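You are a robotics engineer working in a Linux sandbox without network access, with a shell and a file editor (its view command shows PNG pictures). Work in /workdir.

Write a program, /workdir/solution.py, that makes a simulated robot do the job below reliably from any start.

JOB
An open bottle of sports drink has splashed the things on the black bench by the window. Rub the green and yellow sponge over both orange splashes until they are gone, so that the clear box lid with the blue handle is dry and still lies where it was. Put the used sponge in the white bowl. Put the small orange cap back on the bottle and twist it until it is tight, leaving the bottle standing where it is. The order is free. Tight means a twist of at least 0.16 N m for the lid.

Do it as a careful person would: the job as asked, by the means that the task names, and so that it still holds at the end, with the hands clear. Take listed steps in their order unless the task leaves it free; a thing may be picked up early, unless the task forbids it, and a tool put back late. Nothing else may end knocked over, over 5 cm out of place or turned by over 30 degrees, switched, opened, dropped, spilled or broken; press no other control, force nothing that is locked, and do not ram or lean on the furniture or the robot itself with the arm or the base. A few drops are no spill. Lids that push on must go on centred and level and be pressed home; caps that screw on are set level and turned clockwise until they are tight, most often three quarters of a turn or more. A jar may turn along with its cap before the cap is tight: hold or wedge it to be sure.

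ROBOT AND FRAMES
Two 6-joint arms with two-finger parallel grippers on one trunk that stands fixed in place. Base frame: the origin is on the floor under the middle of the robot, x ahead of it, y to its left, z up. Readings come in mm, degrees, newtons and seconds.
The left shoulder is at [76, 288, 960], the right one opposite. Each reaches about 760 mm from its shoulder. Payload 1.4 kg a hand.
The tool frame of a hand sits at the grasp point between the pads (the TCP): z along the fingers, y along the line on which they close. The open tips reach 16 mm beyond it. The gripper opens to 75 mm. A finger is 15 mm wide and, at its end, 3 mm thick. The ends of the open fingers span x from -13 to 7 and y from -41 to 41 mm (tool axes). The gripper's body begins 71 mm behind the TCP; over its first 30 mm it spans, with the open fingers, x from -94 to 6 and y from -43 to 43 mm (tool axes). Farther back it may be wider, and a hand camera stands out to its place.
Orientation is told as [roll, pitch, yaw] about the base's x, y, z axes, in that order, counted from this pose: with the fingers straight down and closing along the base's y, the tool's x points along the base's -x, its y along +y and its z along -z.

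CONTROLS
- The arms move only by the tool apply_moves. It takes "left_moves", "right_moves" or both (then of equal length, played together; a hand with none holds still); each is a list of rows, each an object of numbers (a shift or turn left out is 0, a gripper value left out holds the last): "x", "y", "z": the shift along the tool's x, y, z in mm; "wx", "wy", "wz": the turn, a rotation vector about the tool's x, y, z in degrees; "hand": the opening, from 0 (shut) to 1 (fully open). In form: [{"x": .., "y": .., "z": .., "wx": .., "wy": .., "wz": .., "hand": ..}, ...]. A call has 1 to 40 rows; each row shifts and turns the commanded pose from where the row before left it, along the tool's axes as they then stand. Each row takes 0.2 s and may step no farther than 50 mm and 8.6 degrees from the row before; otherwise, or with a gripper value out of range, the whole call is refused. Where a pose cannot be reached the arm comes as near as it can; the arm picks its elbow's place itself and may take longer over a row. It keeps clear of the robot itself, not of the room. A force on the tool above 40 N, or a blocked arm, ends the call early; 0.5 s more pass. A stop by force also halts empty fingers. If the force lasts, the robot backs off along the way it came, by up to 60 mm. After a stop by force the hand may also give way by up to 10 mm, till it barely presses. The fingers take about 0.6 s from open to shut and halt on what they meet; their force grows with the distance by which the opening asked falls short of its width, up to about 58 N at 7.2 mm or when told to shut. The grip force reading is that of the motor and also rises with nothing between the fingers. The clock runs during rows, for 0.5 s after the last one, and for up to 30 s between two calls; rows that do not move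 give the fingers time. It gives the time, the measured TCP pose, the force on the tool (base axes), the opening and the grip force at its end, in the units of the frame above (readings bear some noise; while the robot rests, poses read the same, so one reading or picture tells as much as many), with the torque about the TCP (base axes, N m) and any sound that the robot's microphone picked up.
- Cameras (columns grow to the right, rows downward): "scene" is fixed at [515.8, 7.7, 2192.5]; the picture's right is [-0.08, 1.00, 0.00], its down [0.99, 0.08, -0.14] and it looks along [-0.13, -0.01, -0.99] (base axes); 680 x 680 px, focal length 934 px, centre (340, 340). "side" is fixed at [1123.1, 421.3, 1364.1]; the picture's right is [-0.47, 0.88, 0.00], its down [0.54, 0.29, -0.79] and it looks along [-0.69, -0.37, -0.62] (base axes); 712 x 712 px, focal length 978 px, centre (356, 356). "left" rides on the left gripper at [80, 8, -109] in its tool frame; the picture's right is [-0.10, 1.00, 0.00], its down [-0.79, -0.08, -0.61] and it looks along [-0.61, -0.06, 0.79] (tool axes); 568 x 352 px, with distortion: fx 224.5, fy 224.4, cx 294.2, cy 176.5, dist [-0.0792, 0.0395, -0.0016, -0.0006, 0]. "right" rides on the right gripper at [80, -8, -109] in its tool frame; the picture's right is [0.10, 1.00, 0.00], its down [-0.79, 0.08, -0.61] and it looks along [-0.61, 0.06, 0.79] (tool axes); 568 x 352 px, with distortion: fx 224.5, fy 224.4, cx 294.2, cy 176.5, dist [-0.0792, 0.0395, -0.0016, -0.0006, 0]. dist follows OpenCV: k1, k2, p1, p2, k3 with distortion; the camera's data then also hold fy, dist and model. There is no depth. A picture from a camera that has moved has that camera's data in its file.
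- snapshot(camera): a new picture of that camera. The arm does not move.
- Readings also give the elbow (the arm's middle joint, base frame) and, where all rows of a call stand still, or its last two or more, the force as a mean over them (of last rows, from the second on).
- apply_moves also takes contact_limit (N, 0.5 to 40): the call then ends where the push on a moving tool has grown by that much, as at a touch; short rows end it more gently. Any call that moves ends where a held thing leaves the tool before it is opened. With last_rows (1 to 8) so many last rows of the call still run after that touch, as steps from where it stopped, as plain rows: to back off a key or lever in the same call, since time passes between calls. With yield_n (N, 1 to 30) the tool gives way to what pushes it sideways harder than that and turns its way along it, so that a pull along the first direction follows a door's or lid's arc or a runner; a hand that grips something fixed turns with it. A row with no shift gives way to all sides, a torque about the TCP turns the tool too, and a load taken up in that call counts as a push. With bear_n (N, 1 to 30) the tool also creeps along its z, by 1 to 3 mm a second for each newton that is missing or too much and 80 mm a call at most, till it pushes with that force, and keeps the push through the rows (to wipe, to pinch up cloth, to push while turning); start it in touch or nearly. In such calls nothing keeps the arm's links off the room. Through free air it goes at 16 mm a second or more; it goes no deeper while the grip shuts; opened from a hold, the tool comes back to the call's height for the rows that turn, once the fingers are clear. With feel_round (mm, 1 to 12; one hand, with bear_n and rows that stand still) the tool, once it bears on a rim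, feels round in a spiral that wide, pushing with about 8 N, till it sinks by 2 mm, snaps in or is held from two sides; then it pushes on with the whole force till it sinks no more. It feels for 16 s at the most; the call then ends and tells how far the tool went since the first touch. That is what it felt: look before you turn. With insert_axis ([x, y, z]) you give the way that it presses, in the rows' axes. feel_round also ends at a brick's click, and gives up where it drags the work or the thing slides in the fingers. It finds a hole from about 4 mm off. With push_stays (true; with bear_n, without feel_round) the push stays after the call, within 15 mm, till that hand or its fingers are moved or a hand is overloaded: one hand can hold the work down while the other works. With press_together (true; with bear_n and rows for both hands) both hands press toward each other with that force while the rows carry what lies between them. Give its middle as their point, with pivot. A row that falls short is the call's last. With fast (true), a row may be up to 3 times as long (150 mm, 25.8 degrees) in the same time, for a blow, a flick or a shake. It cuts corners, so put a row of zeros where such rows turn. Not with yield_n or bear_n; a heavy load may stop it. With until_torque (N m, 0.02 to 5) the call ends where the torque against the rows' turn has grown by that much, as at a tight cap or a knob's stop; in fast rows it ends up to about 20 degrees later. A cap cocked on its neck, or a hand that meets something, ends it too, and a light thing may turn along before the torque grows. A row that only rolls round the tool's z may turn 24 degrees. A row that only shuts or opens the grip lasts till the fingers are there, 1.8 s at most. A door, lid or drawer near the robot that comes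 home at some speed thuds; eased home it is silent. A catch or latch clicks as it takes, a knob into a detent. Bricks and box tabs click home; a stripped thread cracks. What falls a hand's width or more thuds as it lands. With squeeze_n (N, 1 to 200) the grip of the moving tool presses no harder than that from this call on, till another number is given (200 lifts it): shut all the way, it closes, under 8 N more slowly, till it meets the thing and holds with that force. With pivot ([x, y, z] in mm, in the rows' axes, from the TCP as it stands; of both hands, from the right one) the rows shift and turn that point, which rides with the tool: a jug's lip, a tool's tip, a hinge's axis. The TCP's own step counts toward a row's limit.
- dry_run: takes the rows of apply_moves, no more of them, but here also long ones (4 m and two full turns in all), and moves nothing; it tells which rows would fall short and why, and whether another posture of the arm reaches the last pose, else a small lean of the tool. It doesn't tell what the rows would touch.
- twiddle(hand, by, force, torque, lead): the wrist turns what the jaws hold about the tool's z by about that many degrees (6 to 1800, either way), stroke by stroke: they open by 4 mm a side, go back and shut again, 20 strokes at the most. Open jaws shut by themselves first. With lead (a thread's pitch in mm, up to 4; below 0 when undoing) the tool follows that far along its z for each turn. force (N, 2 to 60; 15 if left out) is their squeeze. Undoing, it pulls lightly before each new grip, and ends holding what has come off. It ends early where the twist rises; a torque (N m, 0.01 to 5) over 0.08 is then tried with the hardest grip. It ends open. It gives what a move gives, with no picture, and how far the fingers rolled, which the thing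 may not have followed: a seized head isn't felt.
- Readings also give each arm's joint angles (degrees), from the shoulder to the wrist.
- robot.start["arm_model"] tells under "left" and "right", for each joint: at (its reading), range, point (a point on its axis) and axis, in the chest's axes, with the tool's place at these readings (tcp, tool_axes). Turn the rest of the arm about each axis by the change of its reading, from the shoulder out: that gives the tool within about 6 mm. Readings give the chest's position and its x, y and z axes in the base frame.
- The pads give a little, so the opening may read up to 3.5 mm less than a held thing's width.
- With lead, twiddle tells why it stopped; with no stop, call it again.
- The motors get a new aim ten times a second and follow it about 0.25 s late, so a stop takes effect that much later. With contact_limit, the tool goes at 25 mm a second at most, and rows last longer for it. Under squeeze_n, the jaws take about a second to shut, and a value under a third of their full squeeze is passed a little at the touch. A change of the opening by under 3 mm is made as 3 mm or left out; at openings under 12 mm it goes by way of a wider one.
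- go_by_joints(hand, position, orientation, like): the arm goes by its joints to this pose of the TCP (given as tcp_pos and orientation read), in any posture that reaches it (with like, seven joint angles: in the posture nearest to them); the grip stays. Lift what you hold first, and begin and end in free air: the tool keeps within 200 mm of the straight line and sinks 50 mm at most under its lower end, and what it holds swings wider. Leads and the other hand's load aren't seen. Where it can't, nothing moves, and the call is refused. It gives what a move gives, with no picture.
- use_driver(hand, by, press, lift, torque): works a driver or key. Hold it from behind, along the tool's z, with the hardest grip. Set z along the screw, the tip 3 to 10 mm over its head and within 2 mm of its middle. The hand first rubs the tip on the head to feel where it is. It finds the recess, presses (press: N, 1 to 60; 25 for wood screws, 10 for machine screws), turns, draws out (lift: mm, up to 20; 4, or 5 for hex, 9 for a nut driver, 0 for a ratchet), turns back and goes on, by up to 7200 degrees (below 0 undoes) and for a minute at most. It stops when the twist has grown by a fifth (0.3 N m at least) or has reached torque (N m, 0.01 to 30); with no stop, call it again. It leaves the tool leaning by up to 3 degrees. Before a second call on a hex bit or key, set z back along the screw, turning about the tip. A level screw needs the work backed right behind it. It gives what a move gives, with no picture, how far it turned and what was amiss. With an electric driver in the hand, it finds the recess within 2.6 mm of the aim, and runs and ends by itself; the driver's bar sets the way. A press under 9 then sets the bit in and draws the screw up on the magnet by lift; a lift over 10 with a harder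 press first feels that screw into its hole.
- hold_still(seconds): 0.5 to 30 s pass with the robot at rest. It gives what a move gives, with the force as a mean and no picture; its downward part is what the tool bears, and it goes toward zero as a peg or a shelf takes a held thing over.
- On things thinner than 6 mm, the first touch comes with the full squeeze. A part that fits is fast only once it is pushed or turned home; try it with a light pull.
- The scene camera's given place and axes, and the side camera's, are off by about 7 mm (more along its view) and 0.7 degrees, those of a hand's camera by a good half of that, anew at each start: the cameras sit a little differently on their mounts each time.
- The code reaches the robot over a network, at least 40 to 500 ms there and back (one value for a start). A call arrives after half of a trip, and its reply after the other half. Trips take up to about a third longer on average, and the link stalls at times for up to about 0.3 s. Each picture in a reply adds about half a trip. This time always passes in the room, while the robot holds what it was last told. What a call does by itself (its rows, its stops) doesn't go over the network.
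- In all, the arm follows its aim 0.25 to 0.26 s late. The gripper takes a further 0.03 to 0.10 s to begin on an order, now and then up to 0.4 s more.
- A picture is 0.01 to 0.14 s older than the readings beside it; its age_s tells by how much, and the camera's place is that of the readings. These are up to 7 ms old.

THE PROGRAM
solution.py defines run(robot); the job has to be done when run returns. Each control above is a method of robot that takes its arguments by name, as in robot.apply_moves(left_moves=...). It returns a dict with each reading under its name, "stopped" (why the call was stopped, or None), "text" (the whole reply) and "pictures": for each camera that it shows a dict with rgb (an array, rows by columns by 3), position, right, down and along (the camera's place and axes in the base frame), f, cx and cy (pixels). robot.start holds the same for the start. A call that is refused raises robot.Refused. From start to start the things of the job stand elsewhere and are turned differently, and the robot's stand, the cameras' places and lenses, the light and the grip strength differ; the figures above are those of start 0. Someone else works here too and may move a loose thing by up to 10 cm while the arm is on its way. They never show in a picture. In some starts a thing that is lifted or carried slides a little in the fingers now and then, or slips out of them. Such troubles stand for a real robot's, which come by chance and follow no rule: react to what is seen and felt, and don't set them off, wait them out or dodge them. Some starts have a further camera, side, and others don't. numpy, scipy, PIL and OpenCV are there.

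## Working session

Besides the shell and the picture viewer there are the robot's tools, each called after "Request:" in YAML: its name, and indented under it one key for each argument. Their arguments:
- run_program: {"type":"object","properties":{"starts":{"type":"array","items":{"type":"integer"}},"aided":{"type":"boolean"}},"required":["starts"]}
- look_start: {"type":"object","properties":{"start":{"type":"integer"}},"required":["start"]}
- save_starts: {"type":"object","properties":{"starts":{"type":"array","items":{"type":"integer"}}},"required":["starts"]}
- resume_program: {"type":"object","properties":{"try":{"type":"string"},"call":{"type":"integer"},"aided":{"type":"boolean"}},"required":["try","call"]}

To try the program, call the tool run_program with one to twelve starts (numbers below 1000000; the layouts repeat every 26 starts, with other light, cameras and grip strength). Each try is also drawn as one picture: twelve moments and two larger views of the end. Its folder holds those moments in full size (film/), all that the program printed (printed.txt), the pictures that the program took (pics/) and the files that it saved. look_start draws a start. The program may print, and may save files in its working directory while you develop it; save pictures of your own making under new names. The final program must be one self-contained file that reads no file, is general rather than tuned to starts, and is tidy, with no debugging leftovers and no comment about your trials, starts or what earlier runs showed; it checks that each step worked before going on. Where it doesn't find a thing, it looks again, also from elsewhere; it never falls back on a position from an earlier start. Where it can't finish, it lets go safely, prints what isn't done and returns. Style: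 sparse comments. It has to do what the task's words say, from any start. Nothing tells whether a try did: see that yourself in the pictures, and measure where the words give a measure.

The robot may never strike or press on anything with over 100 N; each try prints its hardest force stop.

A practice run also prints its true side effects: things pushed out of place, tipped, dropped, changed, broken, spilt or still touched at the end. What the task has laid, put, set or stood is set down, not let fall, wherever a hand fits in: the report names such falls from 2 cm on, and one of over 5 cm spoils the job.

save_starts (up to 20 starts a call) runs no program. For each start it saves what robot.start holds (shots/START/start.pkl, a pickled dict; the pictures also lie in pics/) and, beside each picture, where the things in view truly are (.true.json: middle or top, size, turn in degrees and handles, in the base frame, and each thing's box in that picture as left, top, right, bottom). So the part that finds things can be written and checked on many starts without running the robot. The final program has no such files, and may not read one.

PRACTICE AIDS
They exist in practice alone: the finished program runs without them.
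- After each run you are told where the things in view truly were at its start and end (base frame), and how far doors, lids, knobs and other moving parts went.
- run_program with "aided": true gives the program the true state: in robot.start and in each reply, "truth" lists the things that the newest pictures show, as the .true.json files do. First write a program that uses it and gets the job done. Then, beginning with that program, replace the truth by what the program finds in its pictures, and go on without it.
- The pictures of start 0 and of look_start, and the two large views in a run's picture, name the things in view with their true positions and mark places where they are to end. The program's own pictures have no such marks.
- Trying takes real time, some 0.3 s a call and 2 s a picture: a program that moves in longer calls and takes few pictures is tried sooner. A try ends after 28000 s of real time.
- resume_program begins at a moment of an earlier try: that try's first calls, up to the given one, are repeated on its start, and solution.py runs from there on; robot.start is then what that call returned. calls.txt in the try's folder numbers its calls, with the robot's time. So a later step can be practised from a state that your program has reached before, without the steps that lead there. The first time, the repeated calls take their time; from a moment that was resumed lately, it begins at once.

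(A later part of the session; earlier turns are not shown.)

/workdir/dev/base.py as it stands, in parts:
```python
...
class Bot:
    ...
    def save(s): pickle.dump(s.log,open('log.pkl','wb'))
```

View /tmp/end054.png

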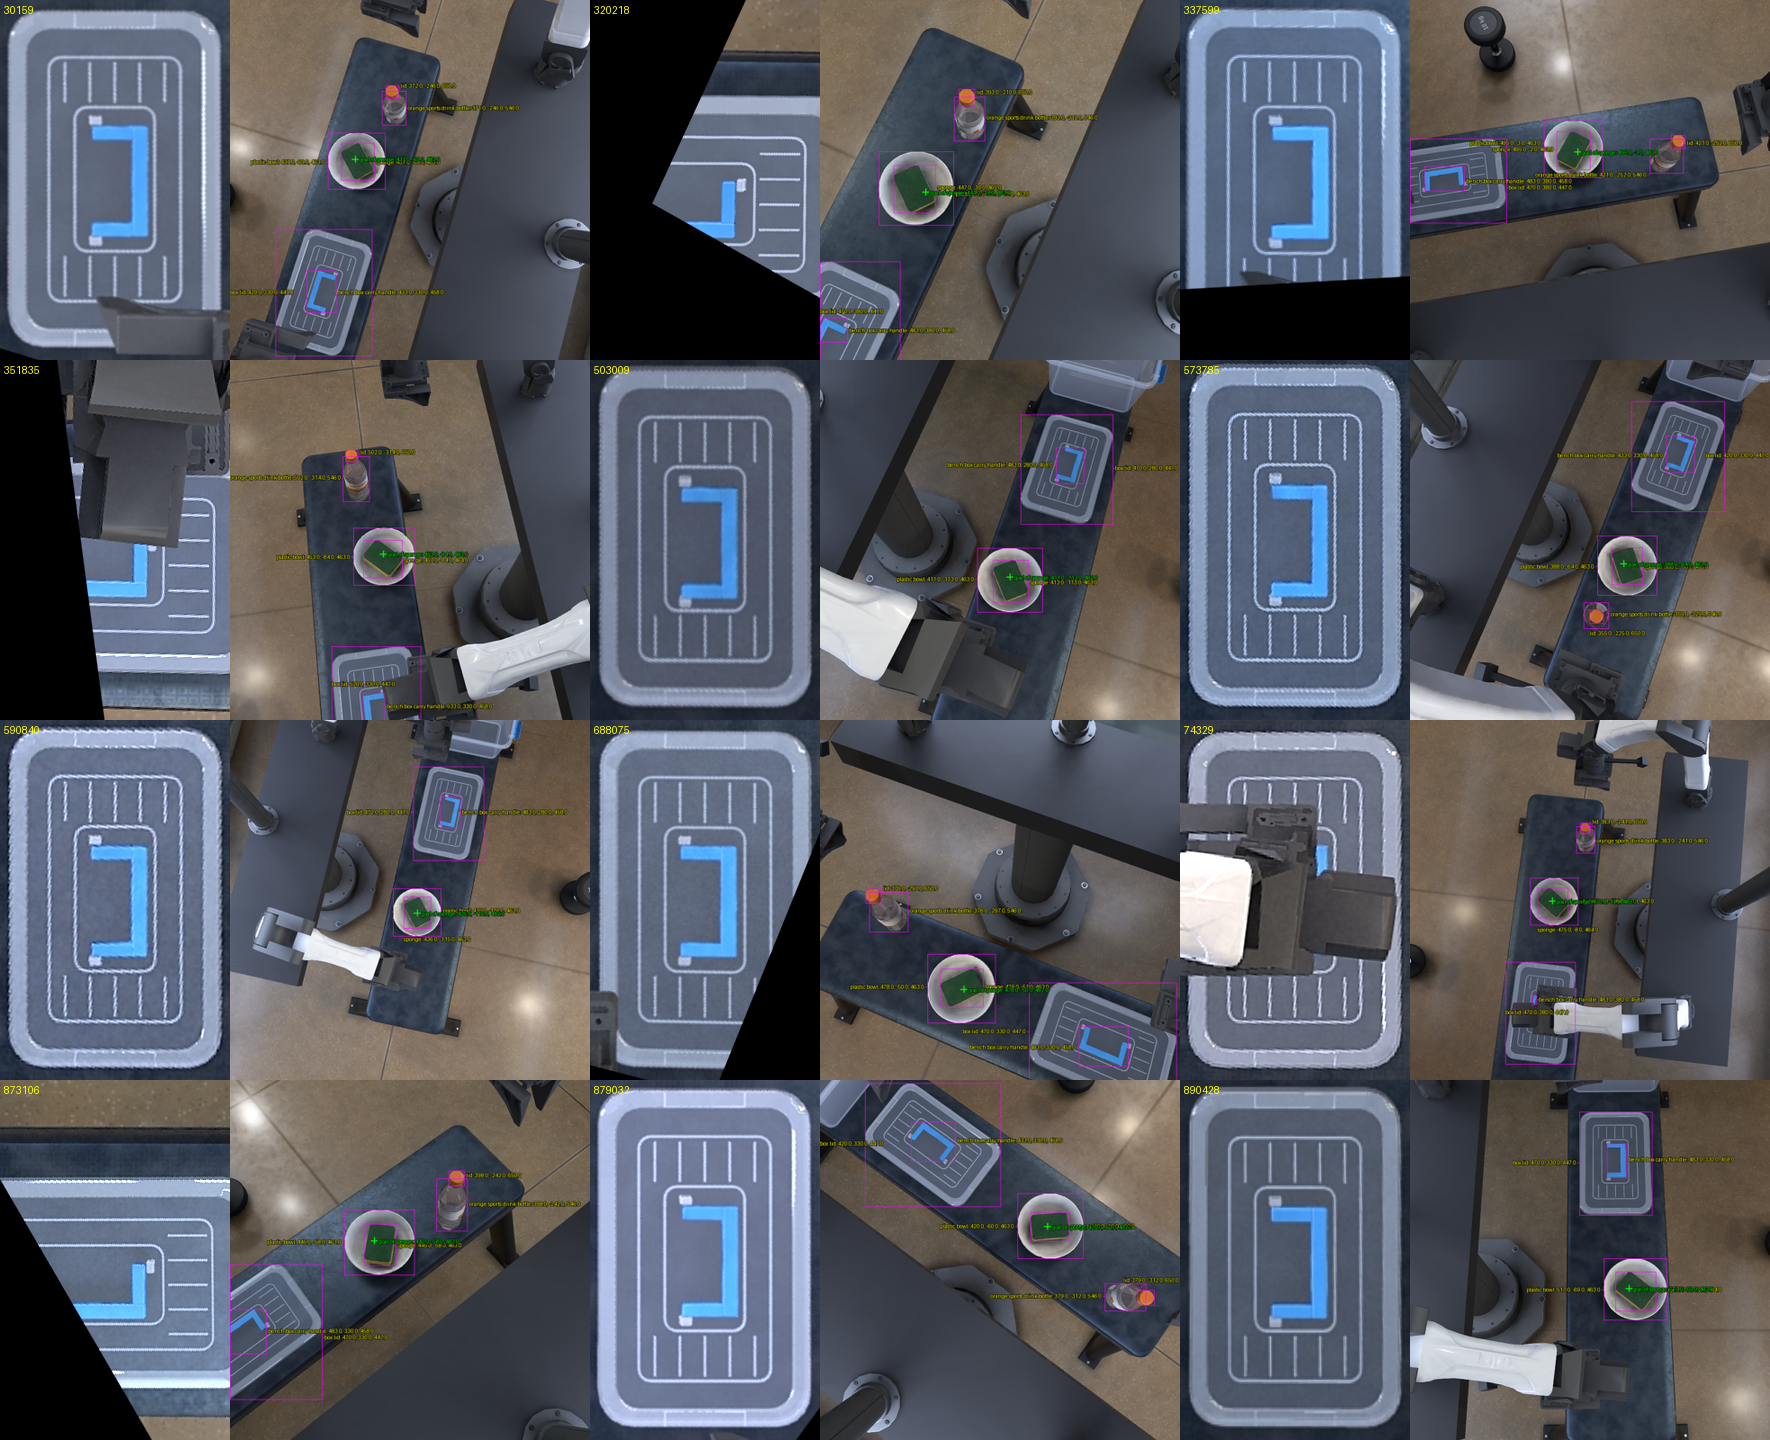

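View /workdir/runs/054_start573785/film.png

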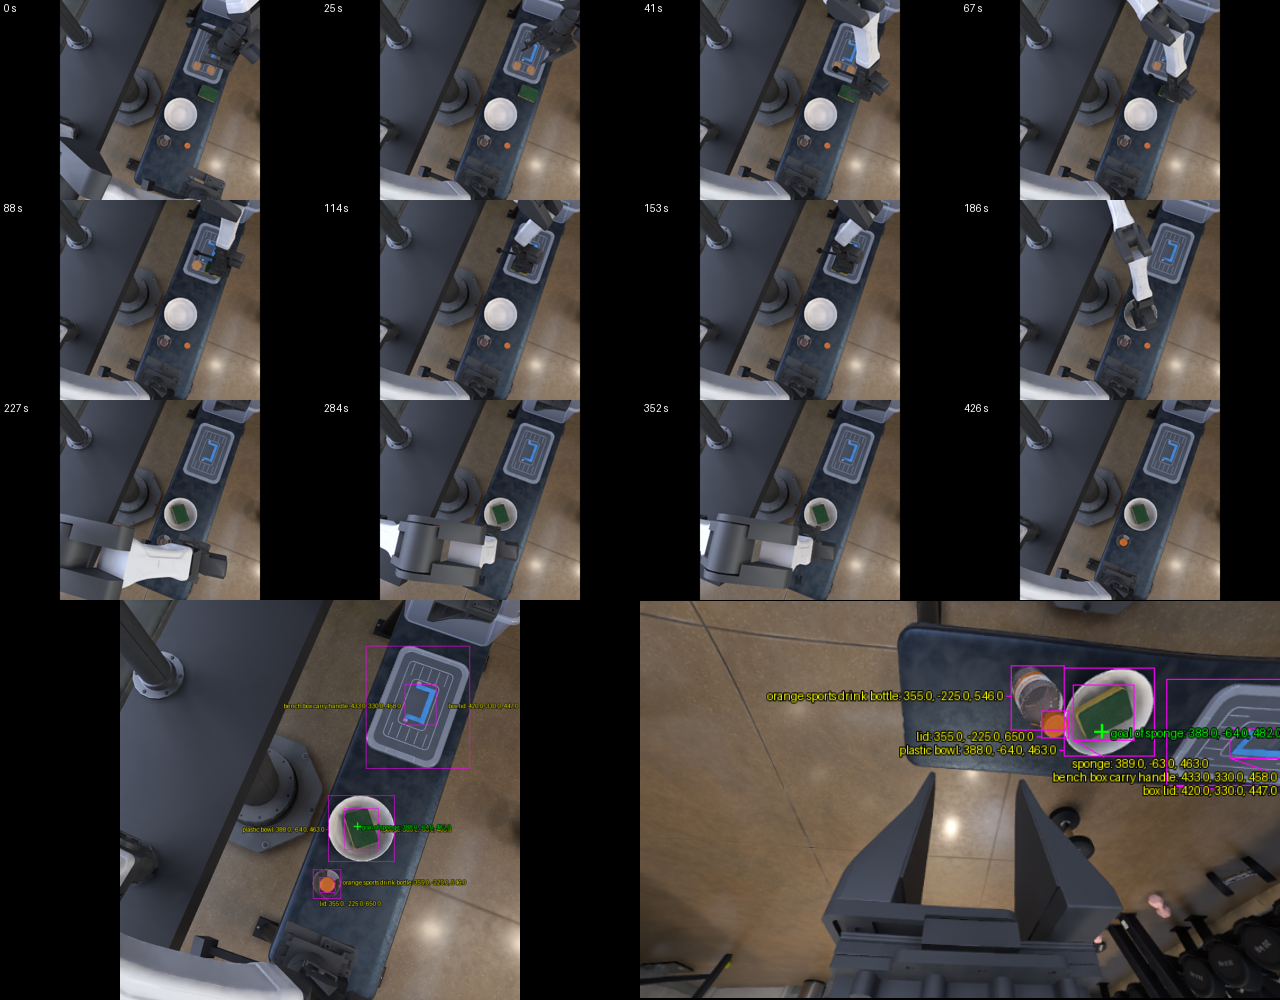

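```bash
cd /workdir; for n in 351835 74329; do ls runs/054_start$n/pics/*.png | xargs -n1 basename | grep -v right | tr '\n' ' '; echo; done; python - <<'E'
import glob,os
from PIL import Image, ImageDraw
M=Image.new('RGB',(568*3,352*3))
for r,n in enumerate((351835,74329)):
    fs=sorted(glob.glob(f'runs/054_start{n}/pics/*.png'))
    pairs=[a for a,b in zip(fs,fs[1:]) if a.endswith('left.png') and b.endswith('scene.png') and '/000' not in a]
    for k,f in enumerate(pairs[-3:]):
        i=Image.open(f).convert('RGB'); ImageDraw.Draw(i).text((4,4),f'{n} '+os.path.basename(f),fill=(255,255,0)); M.paste(i,(k*568,r*352))
for k,n in enumerate((503009,590840)):
    i=Image.open(f'runs/054_start{n}/film.png').convert('RGB').crop((680,600,1248,952)); ImageDraw.Draw(i).text((4,4),f'{n} end',fill=(255,255,0)); M.paste(i,(k*568,704))
M.save('/tmp/hid.png')
E
cmp solution.py old/final_d.py && cmp solution.py runs/054_start74329/solution.py && echo "solution.py is the tested file"; grep -nE "open\(|truth|pickle|P\(|start[0-9]" solution.py
```

```text
000_left.png 000_scene.png 000_side.png 005_left.png 007_left.png 011_left.png 013_left.png 017_left.png 019_left.png 020_left.png 021_scene.png 023_left.png 024_scene.png 028_left.png 030_left.png 038_left.png 048_left.png 049_scene.png 051_left.png 064_left.png 076_left.png 090_left.png 106_left.png 107_scene.png 111_left.png 119_left.png 141_scene.png 177_scene.png 
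000_left.png 000_scene.png 000_side.png 005_left.png 007_left.png 011_left.png 013_left.png 016_left.png 018_left.png 019_left.png 020_scene.png 022_left.png 023_scene.png 027_left.png 029_left.png 038_left.png 052_left.png 053_scene.png 055_left.png 066_left.png 080_left.png 094_left.png 110_left.png 111_scene.png 113_left.png 126_left.png 141_left.png 142_scene.png 146_left.png 155_left.png 176_scene.png 210_scene.png 
solution.py is the tested file
```

View /tmp/hid.png

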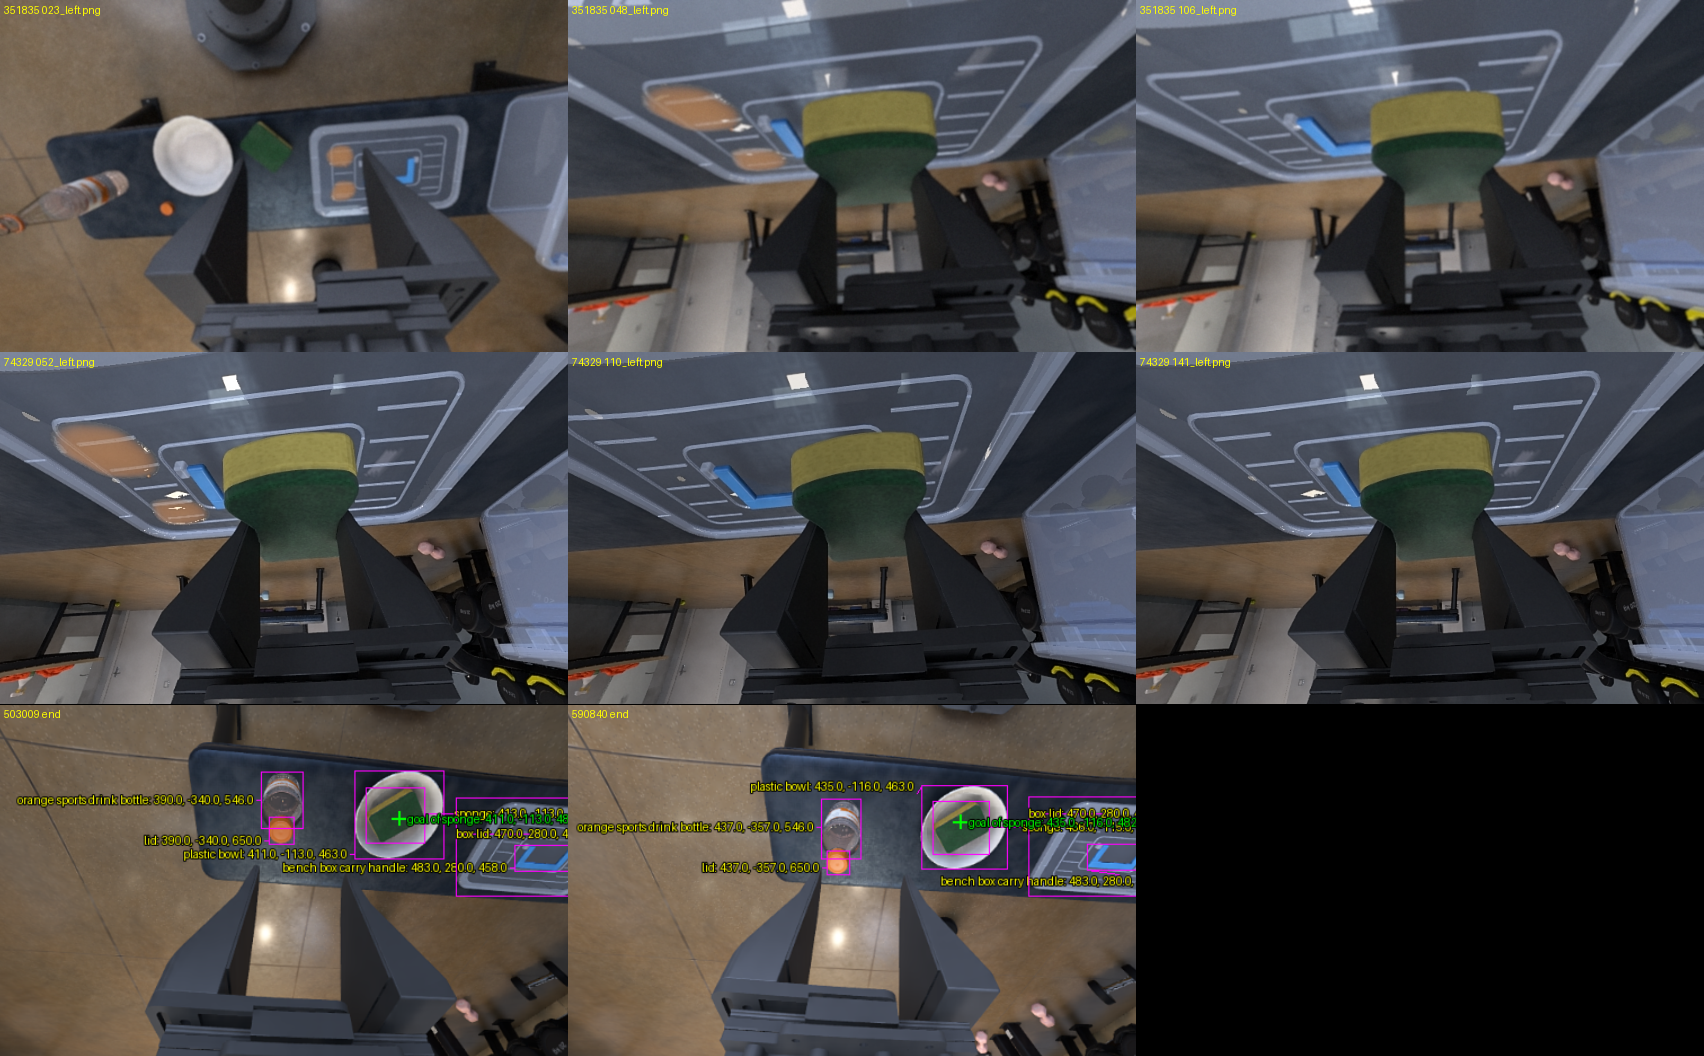

